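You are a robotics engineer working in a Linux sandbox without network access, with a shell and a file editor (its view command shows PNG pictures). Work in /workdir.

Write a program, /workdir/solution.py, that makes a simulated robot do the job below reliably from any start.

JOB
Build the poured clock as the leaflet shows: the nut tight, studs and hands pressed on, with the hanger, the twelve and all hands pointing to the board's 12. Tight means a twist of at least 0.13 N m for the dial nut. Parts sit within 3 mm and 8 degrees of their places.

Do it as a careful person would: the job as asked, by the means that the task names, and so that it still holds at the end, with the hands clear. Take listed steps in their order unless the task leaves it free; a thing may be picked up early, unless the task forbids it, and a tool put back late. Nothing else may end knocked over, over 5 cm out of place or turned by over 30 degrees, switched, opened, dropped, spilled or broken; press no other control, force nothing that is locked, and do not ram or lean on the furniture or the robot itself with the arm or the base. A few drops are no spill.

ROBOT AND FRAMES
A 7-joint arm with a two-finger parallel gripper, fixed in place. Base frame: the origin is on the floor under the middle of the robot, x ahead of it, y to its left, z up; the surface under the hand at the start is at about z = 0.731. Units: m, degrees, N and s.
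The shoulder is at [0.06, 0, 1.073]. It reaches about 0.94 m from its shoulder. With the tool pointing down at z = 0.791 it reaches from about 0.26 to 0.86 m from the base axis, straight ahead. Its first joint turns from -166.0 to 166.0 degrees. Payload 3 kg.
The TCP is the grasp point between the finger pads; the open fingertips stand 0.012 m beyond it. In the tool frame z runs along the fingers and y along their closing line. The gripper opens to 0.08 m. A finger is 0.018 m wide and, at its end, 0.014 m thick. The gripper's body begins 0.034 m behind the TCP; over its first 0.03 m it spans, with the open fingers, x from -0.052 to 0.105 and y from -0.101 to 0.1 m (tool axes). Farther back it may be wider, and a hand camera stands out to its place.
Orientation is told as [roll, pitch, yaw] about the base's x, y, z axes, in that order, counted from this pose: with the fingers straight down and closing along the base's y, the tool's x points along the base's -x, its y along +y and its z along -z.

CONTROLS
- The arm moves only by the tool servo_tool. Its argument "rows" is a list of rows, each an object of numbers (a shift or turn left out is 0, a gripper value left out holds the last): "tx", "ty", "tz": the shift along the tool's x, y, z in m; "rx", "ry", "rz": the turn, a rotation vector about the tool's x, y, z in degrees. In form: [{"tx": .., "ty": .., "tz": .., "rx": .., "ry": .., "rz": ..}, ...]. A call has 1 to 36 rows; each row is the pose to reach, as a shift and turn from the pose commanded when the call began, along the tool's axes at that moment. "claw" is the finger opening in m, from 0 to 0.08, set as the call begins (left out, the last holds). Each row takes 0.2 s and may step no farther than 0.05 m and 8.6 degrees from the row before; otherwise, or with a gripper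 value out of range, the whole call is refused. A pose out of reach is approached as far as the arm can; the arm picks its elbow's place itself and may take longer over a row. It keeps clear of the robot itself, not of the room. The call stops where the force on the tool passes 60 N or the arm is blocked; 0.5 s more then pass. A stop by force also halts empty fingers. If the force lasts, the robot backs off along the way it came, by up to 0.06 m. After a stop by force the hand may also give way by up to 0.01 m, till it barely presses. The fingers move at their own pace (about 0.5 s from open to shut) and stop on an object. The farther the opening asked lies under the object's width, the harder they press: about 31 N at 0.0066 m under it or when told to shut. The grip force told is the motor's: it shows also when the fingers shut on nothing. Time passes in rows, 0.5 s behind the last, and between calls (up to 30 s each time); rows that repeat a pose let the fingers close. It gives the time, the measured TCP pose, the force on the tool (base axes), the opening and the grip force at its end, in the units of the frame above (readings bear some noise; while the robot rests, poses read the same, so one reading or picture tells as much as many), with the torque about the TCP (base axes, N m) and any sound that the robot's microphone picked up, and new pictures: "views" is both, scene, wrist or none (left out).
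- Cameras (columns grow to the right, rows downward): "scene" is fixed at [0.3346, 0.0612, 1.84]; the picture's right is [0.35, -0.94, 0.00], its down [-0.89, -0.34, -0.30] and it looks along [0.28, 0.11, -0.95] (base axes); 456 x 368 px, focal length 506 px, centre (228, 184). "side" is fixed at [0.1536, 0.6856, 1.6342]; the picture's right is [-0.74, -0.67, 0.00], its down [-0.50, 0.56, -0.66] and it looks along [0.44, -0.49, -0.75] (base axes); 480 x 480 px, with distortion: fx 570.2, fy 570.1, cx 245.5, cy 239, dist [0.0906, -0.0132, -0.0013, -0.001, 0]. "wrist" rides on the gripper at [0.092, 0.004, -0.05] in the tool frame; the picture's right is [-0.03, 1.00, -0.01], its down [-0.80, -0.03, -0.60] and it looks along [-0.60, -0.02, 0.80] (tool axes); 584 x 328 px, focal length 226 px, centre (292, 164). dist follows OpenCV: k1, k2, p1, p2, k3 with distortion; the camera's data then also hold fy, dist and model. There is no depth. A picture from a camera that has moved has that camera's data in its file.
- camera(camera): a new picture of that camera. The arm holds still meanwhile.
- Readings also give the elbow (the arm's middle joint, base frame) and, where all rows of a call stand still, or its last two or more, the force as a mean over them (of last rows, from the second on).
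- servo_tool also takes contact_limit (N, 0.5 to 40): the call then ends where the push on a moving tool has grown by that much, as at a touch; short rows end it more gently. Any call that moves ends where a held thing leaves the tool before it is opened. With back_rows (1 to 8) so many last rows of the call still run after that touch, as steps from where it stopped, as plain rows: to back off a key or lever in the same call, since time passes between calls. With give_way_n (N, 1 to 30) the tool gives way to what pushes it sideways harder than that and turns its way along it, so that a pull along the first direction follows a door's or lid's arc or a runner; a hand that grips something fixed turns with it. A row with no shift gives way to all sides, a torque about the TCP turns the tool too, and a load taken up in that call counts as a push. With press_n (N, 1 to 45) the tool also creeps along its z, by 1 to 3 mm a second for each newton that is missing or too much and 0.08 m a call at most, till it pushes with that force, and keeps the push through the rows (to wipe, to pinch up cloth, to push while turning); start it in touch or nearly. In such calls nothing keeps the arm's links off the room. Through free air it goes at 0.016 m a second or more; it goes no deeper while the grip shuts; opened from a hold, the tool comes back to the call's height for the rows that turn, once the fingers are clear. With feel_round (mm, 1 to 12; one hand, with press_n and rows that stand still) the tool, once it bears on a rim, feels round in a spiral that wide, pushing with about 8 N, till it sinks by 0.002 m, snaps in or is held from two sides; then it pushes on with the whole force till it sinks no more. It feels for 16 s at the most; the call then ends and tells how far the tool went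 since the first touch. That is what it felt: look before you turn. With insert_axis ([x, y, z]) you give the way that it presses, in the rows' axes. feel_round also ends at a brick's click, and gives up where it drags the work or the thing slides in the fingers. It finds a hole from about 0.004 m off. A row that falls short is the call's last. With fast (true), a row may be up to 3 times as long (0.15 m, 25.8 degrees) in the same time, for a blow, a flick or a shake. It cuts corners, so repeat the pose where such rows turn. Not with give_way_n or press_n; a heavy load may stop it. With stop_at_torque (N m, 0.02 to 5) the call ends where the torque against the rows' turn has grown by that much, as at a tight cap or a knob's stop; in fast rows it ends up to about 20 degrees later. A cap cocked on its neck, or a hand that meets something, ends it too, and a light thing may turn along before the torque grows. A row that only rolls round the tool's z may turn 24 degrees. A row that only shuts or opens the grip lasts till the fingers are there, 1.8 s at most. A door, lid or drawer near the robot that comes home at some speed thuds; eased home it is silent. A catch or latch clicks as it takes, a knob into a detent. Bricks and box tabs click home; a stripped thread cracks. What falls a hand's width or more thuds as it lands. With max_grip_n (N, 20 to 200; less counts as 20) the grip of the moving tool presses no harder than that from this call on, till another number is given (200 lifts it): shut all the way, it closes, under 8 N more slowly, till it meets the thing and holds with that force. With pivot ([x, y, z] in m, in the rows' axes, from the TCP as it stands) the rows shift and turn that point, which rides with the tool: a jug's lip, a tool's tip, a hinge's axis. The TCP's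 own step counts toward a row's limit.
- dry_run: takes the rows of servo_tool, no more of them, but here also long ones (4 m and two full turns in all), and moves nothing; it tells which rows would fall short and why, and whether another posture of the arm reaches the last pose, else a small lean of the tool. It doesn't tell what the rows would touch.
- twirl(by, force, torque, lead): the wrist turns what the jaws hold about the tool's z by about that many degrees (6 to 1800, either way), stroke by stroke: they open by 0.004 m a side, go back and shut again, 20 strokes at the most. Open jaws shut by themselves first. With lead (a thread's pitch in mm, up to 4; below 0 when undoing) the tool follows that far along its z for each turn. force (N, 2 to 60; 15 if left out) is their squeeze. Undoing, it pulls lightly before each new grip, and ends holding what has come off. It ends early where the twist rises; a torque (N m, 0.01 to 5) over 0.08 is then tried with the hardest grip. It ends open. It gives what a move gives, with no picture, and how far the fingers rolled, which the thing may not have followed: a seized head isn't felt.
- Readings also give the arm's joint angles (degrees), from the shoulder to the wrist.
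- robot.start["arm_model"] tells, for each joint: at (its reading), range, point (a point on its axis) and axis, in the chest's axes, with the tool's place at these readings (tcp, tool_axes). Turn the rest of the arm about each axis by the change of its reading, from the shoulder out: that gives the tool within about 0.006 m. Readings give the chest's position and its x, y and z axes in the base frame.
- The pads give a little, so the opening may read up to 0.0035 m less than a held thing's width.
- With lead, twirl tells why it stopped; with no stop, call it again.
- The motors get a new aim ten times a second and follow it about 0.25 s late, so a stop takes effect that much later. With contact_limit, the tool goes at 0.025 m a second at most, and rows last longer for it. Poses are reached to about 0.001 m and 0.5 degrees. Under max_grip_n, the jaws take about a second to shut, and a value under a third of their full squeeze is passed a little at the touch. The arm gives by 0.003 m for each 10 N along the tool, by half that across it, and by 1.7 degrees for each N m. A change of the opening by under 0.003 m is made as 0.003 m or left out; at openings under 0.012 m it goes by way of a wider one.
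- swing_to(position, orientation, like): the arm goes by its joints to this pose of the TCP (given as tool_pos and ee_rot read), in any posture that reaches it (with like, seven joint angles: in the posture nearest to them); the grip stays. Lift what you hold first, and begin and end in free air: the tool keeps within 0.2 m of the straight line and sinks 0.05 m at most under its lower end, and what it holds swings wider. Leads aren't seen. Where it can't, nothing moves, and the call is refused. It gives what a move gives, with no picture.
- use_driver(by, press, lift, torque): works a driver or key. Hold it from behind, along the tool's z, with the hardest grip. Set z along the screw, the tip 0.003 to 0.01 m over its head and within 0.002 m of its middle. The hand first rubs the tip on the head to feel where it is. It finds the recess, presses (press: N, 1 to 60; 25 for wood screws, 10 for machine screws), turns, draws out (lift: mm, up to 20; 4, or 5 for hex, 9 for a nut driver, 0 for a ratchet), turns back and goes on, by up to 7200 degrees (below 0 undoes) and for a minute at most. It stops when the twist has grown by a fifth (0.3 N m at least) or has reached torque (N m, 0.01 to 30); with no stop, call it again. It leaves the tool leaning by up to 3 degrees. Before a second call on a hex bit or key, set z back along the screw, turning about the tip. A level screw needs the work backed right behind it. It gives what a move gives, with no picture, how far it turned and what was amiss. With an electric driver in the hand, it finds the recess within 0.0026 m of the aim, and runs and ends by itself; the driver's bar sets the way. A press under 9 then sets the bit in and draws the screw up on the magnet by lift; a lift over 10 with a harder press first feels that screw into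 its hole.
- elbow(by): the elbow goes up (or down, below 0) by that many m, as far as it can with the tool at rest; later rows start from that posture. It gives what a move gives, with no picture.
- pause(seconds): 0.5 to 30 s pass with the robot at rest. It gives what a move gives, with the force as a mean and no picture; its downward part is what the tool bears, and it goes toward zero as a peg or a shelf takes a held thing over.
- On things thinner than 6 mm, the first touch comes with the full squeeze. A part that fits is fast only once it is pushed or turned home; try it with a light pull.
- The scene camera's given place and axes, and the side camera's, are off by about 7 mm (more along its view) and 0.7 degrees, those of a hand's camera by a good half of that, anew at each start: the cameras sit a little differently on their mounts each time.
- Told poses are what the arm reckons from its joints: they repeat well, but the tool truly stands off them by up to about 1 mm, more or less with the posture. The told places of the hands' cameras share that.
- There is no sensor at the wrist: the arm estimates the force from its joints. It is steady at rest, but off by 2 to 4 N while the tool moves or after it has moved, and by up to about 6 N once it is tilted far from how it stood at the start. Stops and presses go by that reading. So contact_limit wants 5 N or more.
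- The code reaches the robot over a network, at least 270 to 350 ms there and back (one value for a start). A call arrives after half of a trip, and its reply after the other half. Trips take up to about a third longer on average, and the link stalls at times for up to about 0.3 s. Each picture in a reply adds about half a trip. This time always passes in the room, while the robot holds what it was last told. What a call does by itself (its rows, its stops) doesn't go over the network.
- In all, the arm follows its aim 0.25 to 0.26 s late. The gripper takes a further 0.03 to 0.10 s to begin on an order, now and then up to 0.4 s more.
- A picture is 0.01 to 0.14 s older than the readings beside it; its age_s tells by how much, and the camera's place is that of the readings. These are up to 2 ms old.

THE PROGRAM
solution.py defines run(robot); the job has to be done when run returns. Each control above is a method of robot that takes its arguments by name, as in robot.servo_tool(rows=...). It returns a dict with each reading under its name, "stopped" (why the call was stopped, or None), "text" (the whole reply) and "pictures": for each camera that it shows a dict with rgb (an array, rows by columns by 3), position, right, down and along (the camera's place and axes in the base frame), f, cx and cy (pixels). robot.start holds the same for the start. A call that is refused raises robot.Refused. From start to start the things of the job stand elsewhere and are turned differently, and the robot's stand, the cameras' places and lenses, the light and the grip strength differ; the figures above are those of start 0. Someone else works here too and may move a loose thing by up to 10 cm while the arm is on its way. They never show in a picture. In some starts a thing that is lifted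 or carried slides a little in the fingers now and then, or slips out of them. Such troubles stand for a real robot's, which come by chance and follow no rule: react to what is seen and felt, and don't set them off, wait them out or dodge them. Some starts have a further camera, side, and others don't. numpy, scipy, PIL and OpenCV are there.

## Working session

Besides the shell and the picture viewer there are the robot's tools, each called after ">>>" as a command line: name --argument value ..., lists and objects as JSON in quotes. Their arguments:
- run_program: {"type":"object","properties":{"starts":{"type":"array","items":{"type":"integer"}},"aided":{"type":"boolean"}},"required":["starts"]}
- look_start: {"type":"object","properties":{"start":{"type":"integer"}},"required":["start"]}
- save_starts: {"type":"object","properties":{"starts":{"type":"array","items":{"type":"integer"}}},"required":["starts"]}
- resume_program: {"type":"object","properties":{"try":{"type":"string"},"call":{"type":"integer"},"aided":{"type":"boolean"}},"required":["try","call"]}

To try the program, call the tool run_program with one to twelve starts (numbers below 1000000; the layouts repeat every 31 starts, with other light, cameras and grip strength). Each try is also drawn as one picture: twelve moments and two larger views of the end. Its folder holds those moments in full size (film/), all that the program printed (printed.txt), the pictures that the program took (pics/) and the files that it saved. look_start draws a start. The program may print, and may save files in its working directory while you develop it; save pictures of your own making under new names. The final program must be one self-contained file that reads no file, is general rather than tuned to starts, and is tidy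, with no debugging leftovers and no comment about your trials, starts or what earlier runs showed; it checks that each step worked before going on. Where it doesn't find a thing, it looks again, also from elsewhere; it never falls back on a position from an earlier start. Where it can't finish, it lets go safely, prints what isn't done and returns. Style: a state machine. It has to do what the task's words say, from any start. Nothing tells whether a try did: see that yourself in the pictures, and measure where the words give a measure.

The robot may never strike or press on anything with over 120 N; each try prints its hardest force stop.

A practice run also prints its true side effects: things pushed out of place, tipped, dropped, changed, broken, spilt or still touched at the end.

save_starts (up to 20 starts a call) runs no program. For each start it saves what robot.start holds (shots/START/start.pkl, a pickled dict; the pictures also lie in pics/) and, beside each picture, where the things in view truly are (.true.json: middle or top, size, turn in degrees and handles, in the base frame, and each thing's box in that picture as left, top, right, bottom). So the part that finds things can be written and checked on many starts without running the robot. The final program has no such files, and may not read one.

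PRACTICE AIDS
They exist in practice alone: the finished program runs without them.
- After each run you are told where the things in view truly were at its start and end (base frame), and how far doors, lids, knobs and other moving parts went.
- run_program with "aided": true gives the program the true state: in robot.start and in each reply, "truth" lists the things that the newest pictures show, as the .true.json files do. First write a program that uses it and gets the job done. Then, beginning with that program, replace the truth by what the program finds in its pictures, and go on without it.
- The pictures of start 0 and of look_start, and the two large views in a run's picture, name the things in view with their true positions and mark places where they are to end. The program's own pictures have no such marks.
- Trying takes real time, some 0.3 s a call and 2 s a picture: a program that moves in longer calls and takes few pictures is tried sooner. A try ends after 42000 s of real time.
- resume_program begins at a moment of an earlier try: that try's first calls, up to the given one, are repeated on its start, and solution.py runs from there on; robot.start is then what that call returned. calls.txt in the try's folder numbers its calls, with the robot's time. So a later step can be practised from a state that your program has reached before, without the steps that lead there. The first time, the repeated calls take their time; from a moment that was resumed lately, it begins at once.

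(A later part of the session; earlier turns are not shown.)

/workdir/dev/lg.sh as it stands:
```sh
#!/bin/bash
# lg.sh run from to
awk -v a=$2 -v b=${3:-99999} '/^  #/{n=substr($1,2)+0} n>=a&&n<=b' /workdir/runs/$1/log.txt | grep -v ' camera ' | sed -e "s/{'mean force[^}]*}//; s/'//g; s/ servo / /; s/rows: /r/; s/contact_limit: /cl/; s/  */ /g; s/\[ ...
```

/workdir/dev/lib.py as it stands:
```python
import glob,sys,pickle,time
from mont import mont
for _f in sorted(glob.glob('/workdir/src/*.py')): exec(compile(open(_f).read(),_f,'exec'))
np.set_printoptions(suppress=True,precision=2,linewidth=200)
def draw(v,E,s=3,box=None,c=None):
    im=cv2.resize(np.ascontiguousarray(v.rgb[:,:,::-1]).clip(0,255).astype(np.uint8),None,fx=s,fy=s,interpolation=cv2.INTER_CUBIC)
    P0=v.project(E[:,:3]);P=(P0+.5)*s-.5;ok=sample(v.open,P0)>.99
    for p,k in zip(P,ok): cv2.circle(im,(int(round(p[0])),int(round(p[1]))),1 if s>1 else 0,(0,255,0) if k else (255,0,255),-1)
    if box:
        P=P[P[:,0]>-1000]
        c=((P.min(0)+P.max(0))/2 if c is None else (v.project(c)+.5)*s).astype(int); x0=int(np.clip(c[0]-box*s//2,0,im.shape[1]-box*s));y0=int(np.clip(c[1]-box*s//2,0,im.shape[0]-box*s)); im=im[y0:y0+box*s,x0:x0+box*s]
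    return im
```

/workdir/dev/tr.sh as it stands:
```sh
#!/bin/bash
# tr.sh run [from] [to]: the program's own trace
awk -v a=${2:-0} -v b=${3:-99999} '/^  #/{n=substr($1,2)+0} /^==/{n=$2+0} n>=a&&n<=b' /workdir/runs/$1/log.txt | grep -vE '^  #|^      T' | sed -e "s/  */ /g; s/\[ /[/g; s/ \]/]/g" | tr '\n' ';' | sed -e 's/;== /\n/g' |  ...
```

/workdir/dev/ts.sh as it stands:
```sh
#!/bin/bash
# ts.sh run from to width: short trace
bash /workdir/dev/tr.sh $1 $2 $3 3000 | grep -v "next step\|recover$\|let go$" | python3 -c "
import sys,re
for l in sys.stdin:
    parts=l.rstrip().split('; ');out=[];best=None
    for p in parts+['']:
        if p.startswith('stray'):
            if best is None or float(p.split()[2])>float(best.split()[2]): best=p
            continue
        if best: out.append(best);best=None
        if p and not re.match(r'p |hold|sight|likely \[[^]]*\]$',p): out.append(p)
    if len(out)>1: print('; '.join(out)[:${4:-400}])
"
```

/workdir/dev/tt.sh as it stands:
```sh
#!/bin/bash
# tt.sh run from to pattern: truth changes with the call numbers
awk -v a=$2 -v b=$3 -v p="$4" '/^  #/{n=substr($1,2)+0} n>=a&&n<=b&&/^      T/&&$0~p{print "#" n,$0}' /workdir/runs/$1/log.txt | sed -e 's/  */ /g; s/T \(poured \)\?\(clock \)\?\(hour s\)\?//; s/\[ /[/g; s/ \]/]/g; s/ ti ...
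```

```bash
cd /workdir && cat src/80_job.py src/85_states.py
```

```text
# ---------------------------------------------------------------- what the states share

class Job:
    """What is known about the work so far."""

    def __init__(self, robot):
        self.robot, self.arm = robot, Arm(robot)
        self.bench = None
        self.cameras = {}           # the true places of the fixed cameras
        self.face = None            # the face's pose once it is on the shaft
        self.to_do = list(LEAFLET)
        self.begin_step()

    def begin_step(self):
        self.visits = Counter()     # how often each state has run for this step
        self.part = None            # where its part was last seen lying
        self.view = None            # the view in which it was seen
        self.take = None            # the tool's pose when it took the part
        self.hold = None            # the part's pose in the tool's frame while it is held
        self.mishap = None          # where it last left the jaws, away from its seat
        self.put = None             # the tool's pose for putting it on its seat
        self.heading = None         # the direction in which the hand takes, and then lays, the face
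        self.lead = FACE_DRAG       # how far ahead the face is set before the nut is tightened
        self.fast = False           # whether it has snapped home or come tight

    @property
    def step(self):
        return self.to_do[0]

    @property
    def board(self):
        return self.bench.board

    def seat(self):
        if self.step.kind is STUD:
            hole = turn_z(-30 * self.step.hour) @ [STUD_CIRCLE, 0, FACE_THICKNESS]
            return self.face @ Pose(hole * self.board.size)
        return self.board.place(0, 0, self.step.seat_z)

    def take_last_stud(self):
        """Goes on with the last stud's hole instead: the hand can reach it from the side."""
        first, solids = self.step, self.bench.solids
        last = max((step for step in self.to_do if step.kind is STUD), key=LEAFLET.index)
        self.to_do.sort(key=lambda step: (step is not last, LEAFLET.index(step)))
        solids[first], solids[last] = solids[last], solids[first]

    def askew(self, pose):
        """How far a part points away from the board's 12."""
        return wrap(pose.yaw - self.board.pose.yaw)

    def gripping(self):
        return self.arm.holds(self.step.kind.width * self.board.size)

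    def close_on_part(self, on_the_ground):
        """A hard grip would fold the rubber washer, and ride up over any thin part that lies on the ground."""
        kind = self.step.kind
        close = self.arm.pinch if kind is RUBBER or (kind.thin and on_the_ground) else self.arm.shut
        close(kind.width * self.board.size)

    def release(self, rise):
        self.arm.jaws(self.step.kind.width + 8)
        self.hold = None
        self.arm.go(self.arm.aim.raised(rise), pace=15)

    def empty_hand(self):
        """Puts what the jaws still hold back where it was taken, and draws the open hand away."""
        arm, kind = self.arm, self.step.kind
        if self.hold is not None and self.gripping() and not self.fast:
            self.bench.travel(self.take.raised(25), pace=20)
            arm.sink(self.take.p[2])
        self.hold = None
        if kind is FACE:
            arm.open_wide()
        else:
            arm.jaws(max(arm.opening, kind.width) + 8)
        arm.move(arm.within_reach(arm.aim.shifted(-35 * arm.aim.R[:, 2])), pace=10)
        arm.move(arm.within_reach(arm.aim.raised(max(self.board.at(0, 0, TRAVEL_Z)[2] + 40 - arm.aim.p[2], 0))))

    def sight_clock(self):
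        """Looks at the clock from two sides and brings the places of shaft and face up to date."""
        board, size = self.board, self.board.size
        views = [self.bench.look_at(board.at(0, 0, FACE_TOP), heading, 15, 75) for heading in (0, 90)]
        if self.face is None:
            shape, guess, yaws = nest_shape, board.pose, [0]
        else:
            shape, guess, yaws = face_shape, board.place(0, 0, POST_TOP), ALL_YAWS
        _, seen = search(views, shape, guess, size, 14, 1, yaws)[0]
        seen, quality = refine(views, shape, seen, size, [3, 3, 0.2, 0, 0, 3])
        shaft, shaft_quality = refine(views, shaft_shape(min(self.step.seat_z + self.step.kind.height, 93)),
                                      board.pose.shifted((seen.p - board.pose.p) * [1, 1, 0]), size,
                                      [0.5, 0.5, 0, 0, 0, 0], (2, 1.5, 1.5))
        trace("sight", quality, board.local(seen.p)[:2], self.askew(seen), shaft_quality, board.local(shaft.p)[:2])
        if quality < 0.55:
            raise Trouble("the clock does not look as it should")
        if self.face is None:
            board.pose = Pose(shaft.p, seen.R)
        else:
            board.pose, self.face = shaft, seen
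        return views

    def second_look(self):
        """Makes sure that the part still lies where it was seen; gives the small correction to its place."""
        kind = self.step.kind if self.part.tilt < 25 else self.step.loose_kind
        shape, size, view = kind.tipped(Pose(R=self.part.R)).shape, self.board.size, self.arm.look()
        seen, _ = refine([self.view, view], shape, Pose(self.part.p), size, [3, 3, 0.3, 0, 0, 5 * self.step.kind.pointed])
        _, quality = refine([view], shape, seen, size, [0.3, 0.3, 0, 0, 0, 0], (2,))
        trace("before grip", quality, seen.p - self.part.p)
        if quality < 0.45 or length(seen.p - self.part.p) > 2:
            raise Trouble("it is no longer where it was")
        return seen.p - self.part.p

    def see_in_hand(self):
        """Corrects the hold if the hand camera shows that the part has slid, tipped or turned in the jaws."""
        kind, size, view = self.step.kind, self.board.size, self.arm.look()
        expected = view.tool @ self.hold

        def fitted(guess, sway):
            return refine([view], kind.shape, guess, size, [3, 0.5, sway / 6, 0, sway, 5 * kind.pointed], (5, 4, 3, 2))

        seen, quality = fitted(expected, 0)
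        trace("in hand", quality, (expected.inverse() @ seen).p[0], (expected.inverse() @ seen).yaw)
        if quality < 0.7:
            tips, yaws = (range(-16, 17, 8), np.arange(-24, 25, 2)) if kind.pointed else ([0], [0])
            guesses = [search([view], kind.shape, expected @ pitched(tip), size, (reach, 0), 0.5, yaws,
                              kind.colour, kind.patches)[0][1] for tip in tips for reach in (0, 8)]
            seen, quality = max((fitted(guess, 6 * kind.pointed) for guess in guesses), key=lambda match: match[1])
            trace("in hand again", quality, (expected.inverse() @ seen).p, turn_vector((expected.inverse() @ seen).R))
            if quality < 0.78:
                return
        slide = expected.inverse() @ seen
        change = np.r_[slide.p, turn_vector(slide.R)]
        noise = [1.8, np.inf, np.inf, np.inf, 3, np.inf if kind is HANGER else 1]
        self.hold = self.hold.nudged(change * (np.abs(change) > noise))

    def see_face_in_hand(self):
        """Corrects the hold by the fixed cameras; False if the arm hides the face from all of them."""
        for name, camera in self.cameras.items():
            view = View(self.robot.camera(camera=name)["pictures"][name])
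            view.camera = camera
            _, seen = search([view], face_shape, self.arm.pose @ self.hold, self.board.size, 20, 1,
                             np.arange(-16, 17, 2.0))[0]
            seen, quality = refine([view], face_shape, seen, self.board.size, [4, 4, 0, 0, 0, 3], (2, 2, 1.5))
            trace("face in hand", name, quality, ((self.arm.pose @ self.hold).inverse() @ seen).p, self.askew(seen))
            if quality > 0.55:
                self.hold = self.arm.pose.inverse() @ seen
                return True
        return False


# ---------------------------------------------------------------- states: finding and fetching

def survey(job):
    """Finds the board. Each further attempt moves the arm elsewhere and asks every camera."""
    arm, pictures = job.arm, job.robot.start["pictures"]
    attempt = job.visits["survey"] - 1
    if attempt:
        aside = (55, -55, 0)[attempt % 3]
        arm.go(Pose(arm.shoulder + turn_z(aside) @ [400, 0, 40], tool_axes(aside)))
        pictures = {name: job.robot.camera(camera=name)["pictures"][name] for name in pictures}
    score, board = best_match(spot_board(View(pictures[name]), arm.shoulder[2] - SHOULDER_OVER_TABLE)
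                              for name in (pictures if attempt else ["scene"]))
    trace("board", score)
    if score < 0.35:
        raise Trouble("the work board is not in sight")
    job.bench = Bench(arm, calibrate_on_board(arm, board))
    job.cameras = fixed_cameras(pictures, job.board)
    trace(job)
    return "find"


def find(job):
    """Looks where the part was last seen, on the rests for it and everywhere else; the rests last if it fell."""
    bench, step, kind = job.bench, job.step, job.step.kind

    def last_seen():
        was = job.part
        if was is not None and kind is STUD and was.tilt < 25:
            sighting = bench.examine(kind, was)
            yield sighting if sighting and length(sighting[0].p - was.p) < 2 else None
        if was is not None:
            yield bench.examine_stray(step, was)

    on_rests = (bench.examine(kind, job.board.place(*rest, kind.rest_z)) for rest in step.rests)
    elsewhere = (bench.examine_stray(step, spot) for spot in bench.likely_spots(step, job.mishap))
    searches = (last_seen(), elsewhere, on_rests) if job.mishap is not None else (last_seen(), on_rests, elsewhere)
    for job.part, job.view in (sighting for sightings in searches for sighting in sightings if sighting):
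        bench.note_found(step, job.part, job.to_do[1:])
        if length(job.part.p - job.seat().p) < 3:
            return "check"
        return "turn face" if kind is FACE else "grip"
    raise Trouble("it is nowhere to be seen")


def grip(job):
    """Takes a second look from just above the part, then closes the jaws on it."""
    if job.step.kind is STUD and job.part.tilt > 25:
        job.take_last_stud()
    arm, bench, step, kind, size = job.arm, job.bench, job.step, job.step.kind, job.board.size
    poses = bench.grasp(step, job.part, job.seat())
    if poses is None:
        return "lay out"
    take, job.put = poses
    bench.travel(take.raised(25))
    shift = job.second_look()
    job.take, job.part = take.shifted(shift), job.part.shifted(shift)
    arm.jaws(kind.width + 12)
    arm.settle(job.take.raised(kind.height + 3))
    lies_flat = kind.thin and bench.room(take.raised(-1), kind.width, step) < 0
    if arm.sink(job.take.p[2] - 4 * lies_flat, touch=6):
        arm.trim(job.take.p[2])
    elif arm.pose.p[2] > job.take.p[2] + 2:
        raise Trouble("the fingers met something on their way down")
    job.close_on_part(lies_flat)
    if not job.gripping():
        raise Trouble("the jaws did not close on it")
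    if not kind.pointed and job.part.tilt < 25:
        job.part = Pose(job.part.p, turn_z(take.yaw))
    job.hold = arm.pose.inverse() @ job.part
    trace("hold", job.hold.p, arm.opening - kind.width * size, arm.reply["grip_force"])
    job.hold.p[1] = 0
    return "straighten" if length(job.part.p - job.seat().p) < 3 else "carry"


def lay_out(job):
    """Brings a part that cannot be gripped for fitting, as it lies, to where it can."""
    arm, bench, kind = job.arm, job.bench, job.step.kind
    poses = bench.clearing_move(job.step, job.part)
    if poses is None:
        return "drag out"
    take, put = poses
    before = take.shifted(-20 * take.R[:, 2])
    arm.jaws(kind.width + 18)
    bench.travel(before.raised(3), pace=25)
    arm.move(take.raised(-3 * kind.thin), pace=3, contact_limit=6)
    job.close_on_part(True)
    arm.go(take.raised(3), before.raised(3), pace=5)
    if arm.opening < 3:
        raise Trouble("the jaws did not close on it")
    bench.travel(put.raised(20), pace=30)
    arm.sink(put.p[2], touch=6)
    job.part, job.mishap = put @ take.inverse() @ job.part, put.p
    arm.jaws(kind.width + 18)
    arm.go(put.raised(45), pace=15)
    return "find"


def drag_out(job):
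    """Drags a part that lies where the jaws have no room into the open, under the shut fingertips."""
    arm = job.arm
    on_top, shift = job.bench.dragging_move(job.step, job.part)
    arm.jaws(0)
    job.bench.travel(on_top.raised(5), pace=25)
    arm.sink(on_top.p[2] - 4, touch=6)
    arm.move(arm.aim.raised(-1.2), arm.aim.raised(-1.2).shifted(shift), pace=4, contact_limit=20)
    arm.go(arm.aim.raised(10))
    job.part = job.part.shifted(shift)
    job.mishap = job.part.p
    return "find"


def carry(job):
    """Brings the part over its seat, and makes sure that it is still in the jaws as it was."""
    arm, kind, seat = job.arm, job.step.kind, job.seat()
    above = 12 if kind is STUD else job.board.at(0, 0, SHAFT_TIP + 6)[2] - seat.p[2]

    def onto_seat():
        axes = seat.R @ job.hold.R.T if kind.pointed else job.put.R
        return Pose(seat.p - axes @ job.hold.p, axes)

    arm.go(arm.aim.raised(25), pace=10)
    job.bench.travel(onto_seat().raised(above + 10))
    if not job.gripping():
        raise Trouble("it has slipped out of the jaws")
    if kind is not RUBBER:
        job.see_in_hand()
    job.put = onto_seat()
    arm.settle(job.put.raised(above))
    arm.sounds = ""
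    return "lower"


# ---------------------------------------------------------------- states: fitting

def lower(job):
    """Lowers the part over the shaft or into its hole, and feels round where it catches on an edge."""
    arm, step = job.arm, job.step
    home = job.put.p[2] + (THREAD_TOP - step.seat_z) * job.board.size * (step.kind is NUT)
    if step.fixing == "let go":
        home += job.seat().p[2] + 0.7 - job.put(finger_points(arm.opening))[:, 2].min()
    play = 1.5 if step.kind in (HOUR, MINUTE) else 3
    for attempt in range(4):
        arm.sink(home - 0.5 * (step.fixing != "let go"), touch=6)
        trace("lowered", arm.pose.p - job.put.p, arm.pose.p[2] - home, arm.force, arm.sounds)
        if arm.pose.p[2] < home + (3.5 if attempt else 2.5) or "snap" in arm.sounds:
            return step.fixing
        arm.follow([arm.aim] * 2, press_n=7, feel_round=play, insert_axis=list(map(float, -UP @ arm.aim.R)))
        trace("felt", arm.pose.p - job.put.p, arm.stopped)
    raise Trouble("it does not go down on its seat")


def run_nut_down(job):
    """Spins the nut down the thread until it is just short of the washer."""
    height = job.board.local(job.part.p)[2] if job.hold is None else THREAD_TOP
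    job.hold, lead = None, THREAD_PITCH / job.board.size / 360
    while height > NUT_SHORT + 0.05:
        angle = min(STROKE, (height - NUT_SHORT) / lead)
        if not turn_nut(job.bench, angle, height):
            raise Trouble(f"a stroke was {job.arm.stopped}")
        height -= angle * lead
    job.release(45)
    return "aim face"


def aim_face(job):
    """Sets the face, while it is still loose, as far ahead of the 12 as tightening drags it back."""
    for _ in range(3):
        job.sight_clock()
        miss = job.lead - job.askew(job.face)
        if abs(miss) < 1.5:
            break
        twist_face(job.bench, job.face, miss)
    return "tighten"


def tighten(job):
    """Turns the nut until the twist has stopped three strokes in a row, and gives it a last nip."""
    stops = 0
    for stroke in range(12):
        stops = 0 if turn_nut(job.bench, STROKE, stop_at_torque=TIGHT if stroke < 7 else 0.8 * TIGHT) else stops + 1
        trace("stroke", stops, round(bearing(job.board.pose.p - job.arm.shoulder) + 185 - job.arm.posture(job.arm.pose)[1]))
        if stops == 3:
            turn_nut(job.bench, NIP)
            job.fast = True
            return "let go"
    raise Trouble("it does not come tight")


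def slacken(job):
    """Frees the face again when tightening has left it askew."""
    job.fast, job.lead = False, np.clip(job.lead - job.askew(job.face) / 2, 0, 7)
    for _ in range(2):
        turn_nut(job.bench, -200)
    job.release(45)
    return "aim face"


def press_stud(job):
    """The studs stand outside the posts, so one finger presses while the other keeps the face from tipping."""
    arm, head = job.arm, job.seat()(UP * (STUD.height + 1) * job.board.size)
    if job.hold is not None:
        job.release(20)
    arm.jaws(80)
    tool = job.bench.straddle(job.step, head)
    job.bench.travel(tool.raised(12))
    arm.settle(tool.raised(2))
    job.fast = arm.push_home(52, 2.5, head + (tool.p - head) * 0.25 / job.visits["press stud"])
    arm.go(tool.raised(45))
    return "check"


def press_hand(job):
    job.fast = job.arm.push_home(48, 1.5)
    return "let go"


def press_down(job):
    """Pushes a part that has stayed high on the shaft down, with a fingertip on either side of the shaft."""
    arm, board, top = job.arm, job.board, job.step.seat_z + job.step.kind.height
    width = max([2 * radius for radius, _, high in SHAFT_SECTIONS if high > top], default=0)
    over = board.tool(0, 0, SHAFT_TIP + 24)
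    job.bench.travel(over.raised(10))
    arm.jaws(width + 2.5)
    arm.settle(over)
    arm.sink(board.at(0, 0, top)[2] + FINGERTIP + 1, touch=6)
    if job.step.fixing == "press hand":
        job.fast = arm.push_home(53, 2)
    arm.go(over.raised(10), pace=15)
    return "check"


def straighten(job):
    """Turns a part that sits askew on the shaft towards the 12."""
    arm, shaft = job.arm, Pose(job.board.pose.p)
    job.hold = None
    arm.go(shaft @ Pose(R=turn_z(-job.askew(job.part))) @ shaft.inverse() @ arm.aim)
    return "let go"


def let_go(job):
    job.release(45)
    return "check"


def check(job):
    """Sees whether the part sits on its seat as it should, and if not, chooses the remedy."""
    step, kind, size = job.step, job.step.kind, job.board.size
    views = job.sight_clock()
    seat = job.seat()
    score, part = best_match(search(views, kind.shape, seat.raised(height), size, 1.4, 0.7,
                                    ALL_YAWS if kind.pointed else [0], kind.colour, kind.patches)[0]
                             for height in (range(7) if kind is NUT else [0]))
    part, quality = refine(views, kind.shape, part, size, [1, 1, 2, 0, 0, 5 * kind.pointed])
    trace("check", score, quality, part.p - seat.p, job.askew(part))
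    if score < 0.48 or quality < 0.6:
        hanging = kind in (HANGER, RUBBER, BRASS) and job.visits["press down"] < job.visits["lower"]
        return "press down" if hanging else "find"
    job.part, job.view = part, views[0]
    if kind is NUT:
        if part.p[2] > seat.p[2] + 1.5:
            return "run nut down"
        if not job.fast:
            return "aim face"
        allowed = min(ASKEW + 1 + job.visits["slacken"] / 2, 6.5)
        return "slacken" if abs(job.askew(job.face)) > allowed else "next step"
    if kind is not FACE and kind.pointed and abs(job.askew(part)) > ASKEW:
        return "grip"
    if step.fixing != "let go" and not job.fast:
        return "press stud" if kind is STUD else "press down"
    return "next step"


def next_step(job):
    job.bench.note(job.step, job.seat())
    print(f"{job.to_do.pop(0).name}: done")
    job.begin_step()
    return "find" if job.to_do else "finish"


# ---------------------------------------------------------------- states: the face

def turn_face(job):
    """Turns the face on its stand until the hand can both take it and lay it with the twelve ahead."""
    pairs = face_headings(job.bench, job.step, job.part)
    turns = [wrap(take - lay + FACE_DRAG - job.askew(job.part)) for take, lay in pairs]
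    for (take, _), angle in zip(pairs, turns):
        if abs(angle) <= 1:
            job.heading = take
            return "grip face"
    twist_face(job.bench, job.part, turns[0])
    return "find"


def grip_face(job):
    arm = job.arm
    over, before, job.take = taking_poses(job.board, job.part, job.heading)
    arm.go(arm.within_reach(arm.aim.raised(40)), over.raised(75), over, pace=30, claw=0.08)
    arm.go(before, job.take, pace=5, contact_limit=10)
    arm.jaws(0)
    if not 0.4 < arm.opening / FACE_THICKNESS < 2.5:
        raise Trouble("the jaws did not close on its rim")
    job.heading += FACE_DRAG - job.askew(job.part)
    leaning, (holding, _, _) = laying_poses(job.board, job.heading)
    job.hold = holding.inverse() @ leaning
    return "carry face"


def carry_face(job):
    """Brings the face over the shaft and sees how it sits in the jaws, swinging it into sight if need be."""
    arm, shaft = job.arm, Pose(job.board.pose.p)
    leaning, (holding, _, _) = laying_poses(job.board, job.heading)
    arm.go(job.take.raised(20), pace=5)
    arm.go(job.take.raised(90), pace=15)
    arm.go(holding.raised(70), holding.raised(28), pace=20)
    for swing in (35, 70):
        if not job.gripping() or job.see_face_in_hand():
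            break
        shown = shaft @ Pose(UP * 70, turn_z(swing)) @ shaft.inverse() @ holding
        arm.go(arm.aim.raised(shown.p[2] - arm.aim.p[2]), shown, pace=20)
    else:
        job.see_face_in_hand()
    if not job.gripping():
        raise Trouble("it has slipped out of the jaws")
    better = job.heading + leaning.yaw - (holding @ job.hold).yaw
    if all(job.bench.room(pose, 80, job.step) >= 0 for pose in laying_poses(job.board, better)[1]):
        job.heading = better
    return "lay face"


def lay_face(job):
    """Threads the face over the shaft, leans it on the far posts and lets its near side down."""
    arm = job.arm
    leaning, (holding, down, away) = laying_poses(job.board, job.heading)
    holding = holding.shifted(leaning.p - holding(job.hold.p))
    arm.go(holding.raised(arm.aim.p[2] - holding.p[2]), holding.raised(28), pace=20)
    arm.settle(holding.raised(19))
    arm.sink(holding.p[2])
    trace("face down", arm.pose.p - holding.p, arm.force)
    if arm.pose.p[2] > holding.p[2] + 9:
        raise Trouble("its hole does not go over the shaft")
    job.face, job.hold = job.seat(), None
    arm.open_wide()
    arm.go(down, pace=3)
    arm.go(away, pace=8)
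    arm.go(away.raised(80))
    return "check"


# ---------------------------------------------------------------- states: setbacks and the end

def recover(job):
    """Frees the hand and takes the step up again from wherever its part turns out to be."""
    if job.bench is None:
        return "survey"
    if job.hold is not None:
        job.mishap = job.arm.pose.p
    job.empty_hand()
    return "check" if job.visits["lower"] or job.visits["lay face"] else "find"


def finish(job):
    """Lets go, lifts the hand clear and tells what is left to do."""
    arm = job.arm
    with suppress(Trouble, job.robot.Refused):
        if job.to_do and job.bench is not None:
            job.empty_hand()
    with suppress(job.robot.Refused):
        arm.move(arm.within_reach(arm.aim.raised(100)), claw=0.06)
    print("Not done: " + ", ".join(step.name for step in job.to_do) if job.to_do else "The clock is built.")
    return None


STATES = {state.__name__.replace("_", " "): state for state in (
    survey, find, grip, lay_out, drag_out, carry, lower, let_go, check, next_step,
    turn_face, grip_face, carry_face, lay_face,
    run_nut_down, aim_face, tighten, slacken,
    press_stud, press_hand, press_down, straighten, recover, finish)}
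PATIENCE = 7  # how often a state may run for one step


def run(robot):
    job, state = Job(robot), "survey"
    job, state = trace.resume(job, state)
    while state:
        job.visits[state] += 1
        if job.visits[state] > PATIENCE:
            state = "finish"
        trace(job, state)
        try:
            state = STATES[state](job)
        except (Trouble, robot.Refused) as trouble:
            print(f"{job.step.name}, {state}: {trouble}")
            trace("TROUBLE", state, trouble)
            state = "recover"
```

```bash
cd /workdir/dev && bash ts.sh 047_start50 270 400 300; bash tt.sh 047_start50 270 340 'movement|face|board'
```

```text
270 stud at 6 : grip; grasp 0 2.5 0 0 0 0; before grip 0.88 [0.1 0.1 0.]
279 stud at 6 : carry; in hand 1.0 -0.24 -0.0
285 stud at 6 : lower; lowered [-0.2 0.4 0.9] 0.91 [0.9 -0.7 4.3]
301 stud at 6 : check; check 0.94 0.57 [1.2 0.3 1.9] 0.49
305 stud at 6 : find; examine 0.38 0.21 [-140.9 -274.3 12.] -180.0; stray 0.52 0.4 [-139.2 -250.7 32.7] -100.81 90.0; examine 0.35 0.24 [-141.2 -273.8 12.] 0.0; examine 1.02 0.85 [-134. -320.8 12.] 0.0
316 stud at 6 : grip; grasp 0 2.5 0 0 0 0; before grip 0.88 [0.1 0.1 0.]
326 stud at 6 : carry; in hand 0.92 -0.05 -0.0
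332 stud at 6 : lower; lowered [-0.2 -0.5 14.5] 14.45 [0.9 -0.9 1.7] ; felt [-0.6 -1.1 12.8] ; lowered [-0.8 -0.9 13.2] 13.15 [-0.4 0.2 1.5] ; felt [-1.5 -1.2 12.6] ; lowered [-1.5 -0.9 13.1] 13.05 [0.5 -0.8 3.7] ; felt [-3.4 -4.4 10.3] stopped in row 2: it sank and bears again, or is held from two 
343 stud at 6 : check; TROUBLE check the clock does not look as it should
350 stud at 6 : check; TROUBLE check the clock does not look as it should
357 stud at 6 : check; TROUBLE check the clock does not look as it should
364 stud at 6 : check; TROUBLE check the clock does not look as it should
371 stud at 6 : check; TROUBLE check the clock does not look as it should
378 stud at 6 : check; TROUBLE check the clock does not look as it should
#286 face [0. -0.6 73.8] yaw 1;#286 movement [0. -0.6 78.] yaw -0;#296 face [0. -0.6 74.8] yaw 1 tilt 1;#296 movement [0. -0.6 79.1] yaw -0 tilt 1;#300 face [0. -0.6 73.8] yaw 1;#300 movement [0. -0.6 78.] yaw -0;#333 face [0.9 -1.3 73.8] yaw 1;#333 movement [0.9 -1.3 78.] yaw -0;#334 face [0. -0.6 80.1] yaw 1 tilt 7;#334 movement [0. -0.6 84.4] yaw -0 tilt 7;#335 face [0. -0.6 79.1] yaw 1 tilt 6;#335 movement [0. -0.6 84.4] yaw -0 tilt 6;#336 face [0.9 -1.3 82.3] yaw -2 tilt 8;#336 movement [-0.6 -1.5 86.5] yaw -2 tilt 8;#337 face [0. -0.6 79.1] yaw -1 tilt 6;#337 movement [0. -0.6 84.4] yaw -0 tilt 6;#338 face [-3.8 -0.5 88.6] yaw -0 tilt 15;#338 movement [-5.3 -0.8 92.9] yaw 1 tilt 15;#339 face [-6.8 -1. 97.1] yaw 1 tilt 25;#339 movement [-9.1 -0.7 101.4] yaw 2 tilt 25;#340 face [-62.1 1.6 69.5] yaw 2 tilt 48;#340 movement [-65.9 1.7 72.7] yaw 3 tilt 48;
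```

```bash
cd /workdir/dev && bash tr.sh 047_start50 240 305 400; bash tt.sh 047_start50 279 305 'stud'; bash lg.sh 047_start50 286 305 150 | grep -v '^ T'; cat show.py | head -40; cat replay.py
```

```text
 hold [-0.2 -0.4 14.7] -1.7 58.7
241 stud at 12 : carry; in hand 1.0 -0.24 0.0
247 stud at 12 : lower; lowered [-0.1 0.5 0.9] 0.9 [0.7 -0.6 3.2] 
248 stud at 12 : press stud; p 0.0 [0. 0. 0.]; p -1.6 [-0.4 0.8 1.5]; p -2.0 [-0.2 0.4 4.7]; p -2.3 [-1.4 0. 7.5]; p -2.6 [-4.3 -1.4 12.3]; p -2.6 [-3.4 -1.2 15.1]; p -2.9 [-2. 0.1 18.9]; p -3.4 [-4.9 -0.8 22.]
264 stud at 12 : check; sight 0.93 [0.5 -0.4] 0.58 0.8 [0.4 -0.5]; check 1.06 0.85 [-0. 0.1 0.2] 0.58
268 stud at 12 : next step
268 stud at 6 : find; examine 1.02 0.91 [-134.8 -273.5 12.] 0.0
270 stud at 6 : grip; grasp 0 2.5 0 0 0 0; before grip 0.88 [0.1 0.1 0.]; hold [0.3 0.2 13.4] -1.3 51.3
279 stud at 6 : carry; in hand 1.0 -0.24 -0.0
285 stud at 6 : lower; lowered [-0.2 0.4 0.9] 0.91 [0.9 -0.7 4.3] 
286 stud at 6 : press stud; p 0.0 [0. 0. 0.]; p -0.5 [0. -0.1 2.5]; p -0.8 [-1.3 -0.5 6.1]; p -1.3 [-1.4 -0.7 9.]; p -1.5 [-1.9 -0.6 12.6]; p -1.5 [-3.9 -1.4 16.3]; p -2.3 [-5.3 -1.5 20.3]
301 stud at 6 : check; sight 0.88 [-0.5 0.7] 0.49 0.78 [-0.7 0.6]; check 0.94 0.57 [1.2 0.3 1.9] 0.49
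305 stud at 6 : find;

#280 tud [-133.6 -274.4 43.] yaw -166;#281 tud [-70.7 -1.4 103.5] yaw -166;#283 tud [-70.7 -1.4 96.1] yaw -166;#284 tud [-70.7 -1.4 93.9] yaw -166;#285 tud [-70.7 -1.4 91.8] yaw -166;#286 tud [70.8 0.1 80.1] yaw 180;#286 tud [-70.7 -1.4 81.2] yaw -166;#296 tud [70.8 0.1 82.3] yaw 180 tilt 1;#299 tud [-70.7 -1.4 79.1] yaw -166;
 #286 558s {r5, cl6} [-69.9 -0.8 91.3] [-0.1 0.1 0.3] F [0.9, -0.7, 4.3] o 10.0 52.1 
 lowered [-0.2 0.4 0.9] 0.91 [0.9 -0.7 4.3] 
== 286 stud at 6 : press stud
 #287 559s {r1, claw: 0.02} [-69.7 -0.6 91.3] [-0.1 0.2 0.2] F [1.0, -1.2, 0.5] o 20.0 0.0 
 #288 560s {r2} [-70. -1.2 110.5] [-0.1 0.2 0.3] F [-0.7, -1.0, 0.5] o 20.0 0.0 
 #289 562s {r1, claw: 0.08} [-69.9 -1.2 110.5] [-0.1 0.2 0.2] F [-0.7, -1.0, 0.7] o 79.7 0.1 
 #290 567s {r21} [-29.8 18.9 108.3] [4.9 -0.2 115.6] F [0.8, -1.4, -1.4] o 79.7 0.0 
 #291 568s {r1} [-29.3 19. 102.9] [4.9 -0.2 115.6] F [0.9, -1.7, -0.6] o 79.7 0.1 
 #292 569s {r1} [-29.1 18.2 100. ] [4.9 -0.2 115.6] F [1.4, -1.2, 0.1] o 79.7 0.0 
 #293 570s {r1} [-28.9 18.2 97.8] [4.9 -0.2 115.6] F [2.1, -0.8, 0.2] o 79.7 0.1 
 p 0.0 [0. 0. 0.]
 #294 571s {r2} [-28.6 18.3 97.2] [5. -0.2 115.6] F [2.1, -0.9, 2.7] o 79.7 0.2 
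 p -0.5 [0. -0.1 2.5]
 #295 573s {r2} [-28.2 18.3 96.9] [5.2 -0.1 115.5] F [0.8, -1.3, 6.3] o 79.8 0.9 
 p -0.8 [-1.3 -0.5 6.1]
 #296 574s {r2} [-28.4 18.4 96.4] [5.4 -0.1 115.5] F [0.7, -1.5, 9.2] o 79.8 0.6 
 p -1.3 [-1.4 -0.7 9. ]
 #297 575s {r2} [-28.6 18.4 96.2] [5.5 0. 115.5] F [0.2, -1.4, 12.8] o 80.0 1.6 
 p -1.5 [-1.9 -0.6 12.6]
 #298 576s {r2} [-28.5 18.3 96.2] [5.2 0.1 115.5] F [-1.8, -2.2, 16.5] o 80.0 1.8 
 p -1.5 [-3.9 -1.4 16.3]
 #299 578s {r2} [-28.9 18.6 95.3] [5.1 0.3 115.6] F [-3.2, -2.3, 20.5] o 80.0 1.8 {heard: snap}
 p -2.3 [-5.3 -1.5 20.3]
 #300 579s {r2} [-29.1 18.7 95.9] [5.3 -0.1 115.5] F [0.9, -0.7, 2.7] o 79.7 1.0 
 #301 580s {r2} [-29.8 18.3 144.2] [5.1 -0.1 115.6] F [1.0, -1.3, -0.1] o 79.7 0.1 
== 301 stud at 6 : check
 #302 585s {r21, claw: 0.06} [16.4 -0.1 155.6] [0. 0.3 0.1] F [1.2, -0.6, 0.2] o 59.7 0.2 
 #304 590s {r17, claw: 0.06} [0.1 15.7 155.9] [0.1 0. 90.2] F [0.6, -1.0, -0.2] o 59.7 0.0 
 sight 0.88 [-0.5 0.7] 0.49 0.78 [-0.7 0.6]
 check 0.94 0.57 [1.2 0.3 1.9] 0.49
== 305 stud at 6 : find
import sys,pickle,cv2,numpy as np
from mont import mont
# show.py run calls|a-b ... [crop=x0,y0,x1,y1] [s=2] [cols=4]
a=sys.argv[1:];o=dict(x.split('=') for x in a if '=' in x);a=[x for x in a if '=' not in x]
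ims=[];lab=[]
for x in a:
    if 'start' in x: L,S,off=pickle.load(open(f'/workdir/runs/{x}/log.pkl','rb'));continue
    r=x.split('-')
    for i in range(max(int(r[0]),off),min(int(r[-1])+1,len(L)+off)):
      for c,p in L[i-off][2]['pictures'].items():
        im=cv2.imdecode(p['rgb'],1)[:,:,::-1]
        if 'crop' in o: x0,y0,x1,y1=map(int,o['crop'].split(','));im=im[y0:y1,x0:x1]
        ims.append(im);lab.append(str(i))
cv2.imwrite('/workdir/v/a.png',mont(ims,int(o.get('cols',4)),float(o.get('s',1)),lab))
from lib import *
import os
_d=os.getcwd();os.chdir('/tmp');_t=open('/workdir/dev/rec.py').read();import lib
exec(_t[:_t.index('_run=run')],vars(lib));os.chdir(_d)
lib.log=lambda *a:print(*[round(float(x),2) if isinstance(x,(float,np.floating)) else x for x in a])
np.set_printoptions(suppress=True,precision=2,linewidth=200)
def _fat(o): return {**o,'pictures':{c:{**p,'rgb':cv2.imdecode(p['rgb'],1)} for c,p in o['pictures'].items()}}
class Run:
    class Refused(Exception): pass
    def __init__(s,d):
        s.L,s.S,s.off=pickle.load(open(f'/workdir/runs/{d}/log.pkl','rb'));s.start=_fat(s.L[0][2]);s.i=1
    def job(s,call,state=None):
        snap=[x for x in s.S if x[0]<=call and state in(None,x[1])][-1];j=Job(s);lib._restore(j,snap);s.i=snap[0]+1-s.off;s.j=j;return j
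    def view(s,call):
        i=call-s.off;op=[o['opening'] for _,_,o in s.L[:i+1] if 'opening' in o][-1]*1000
        return s.j.arm.mounted(View(_fat(s.L[i][2])['pictures']['wrist']),op)
    def pics(s,a,b): return [i for i in range(a+1,min(b+1,len(s.L)+s.off)) if 'wrist' in s.L[i-s.off][2]['pictures']]
    def _next(s,n):
        while s.L[s.i][0]!=n: s.i+=1
        s.i+=1;return _fat(s.L[s.i-1][2])
    def camera(s,**k): return s._next('camera')
    def servo_tool(s,**k): return s._next('servo_tool')
```

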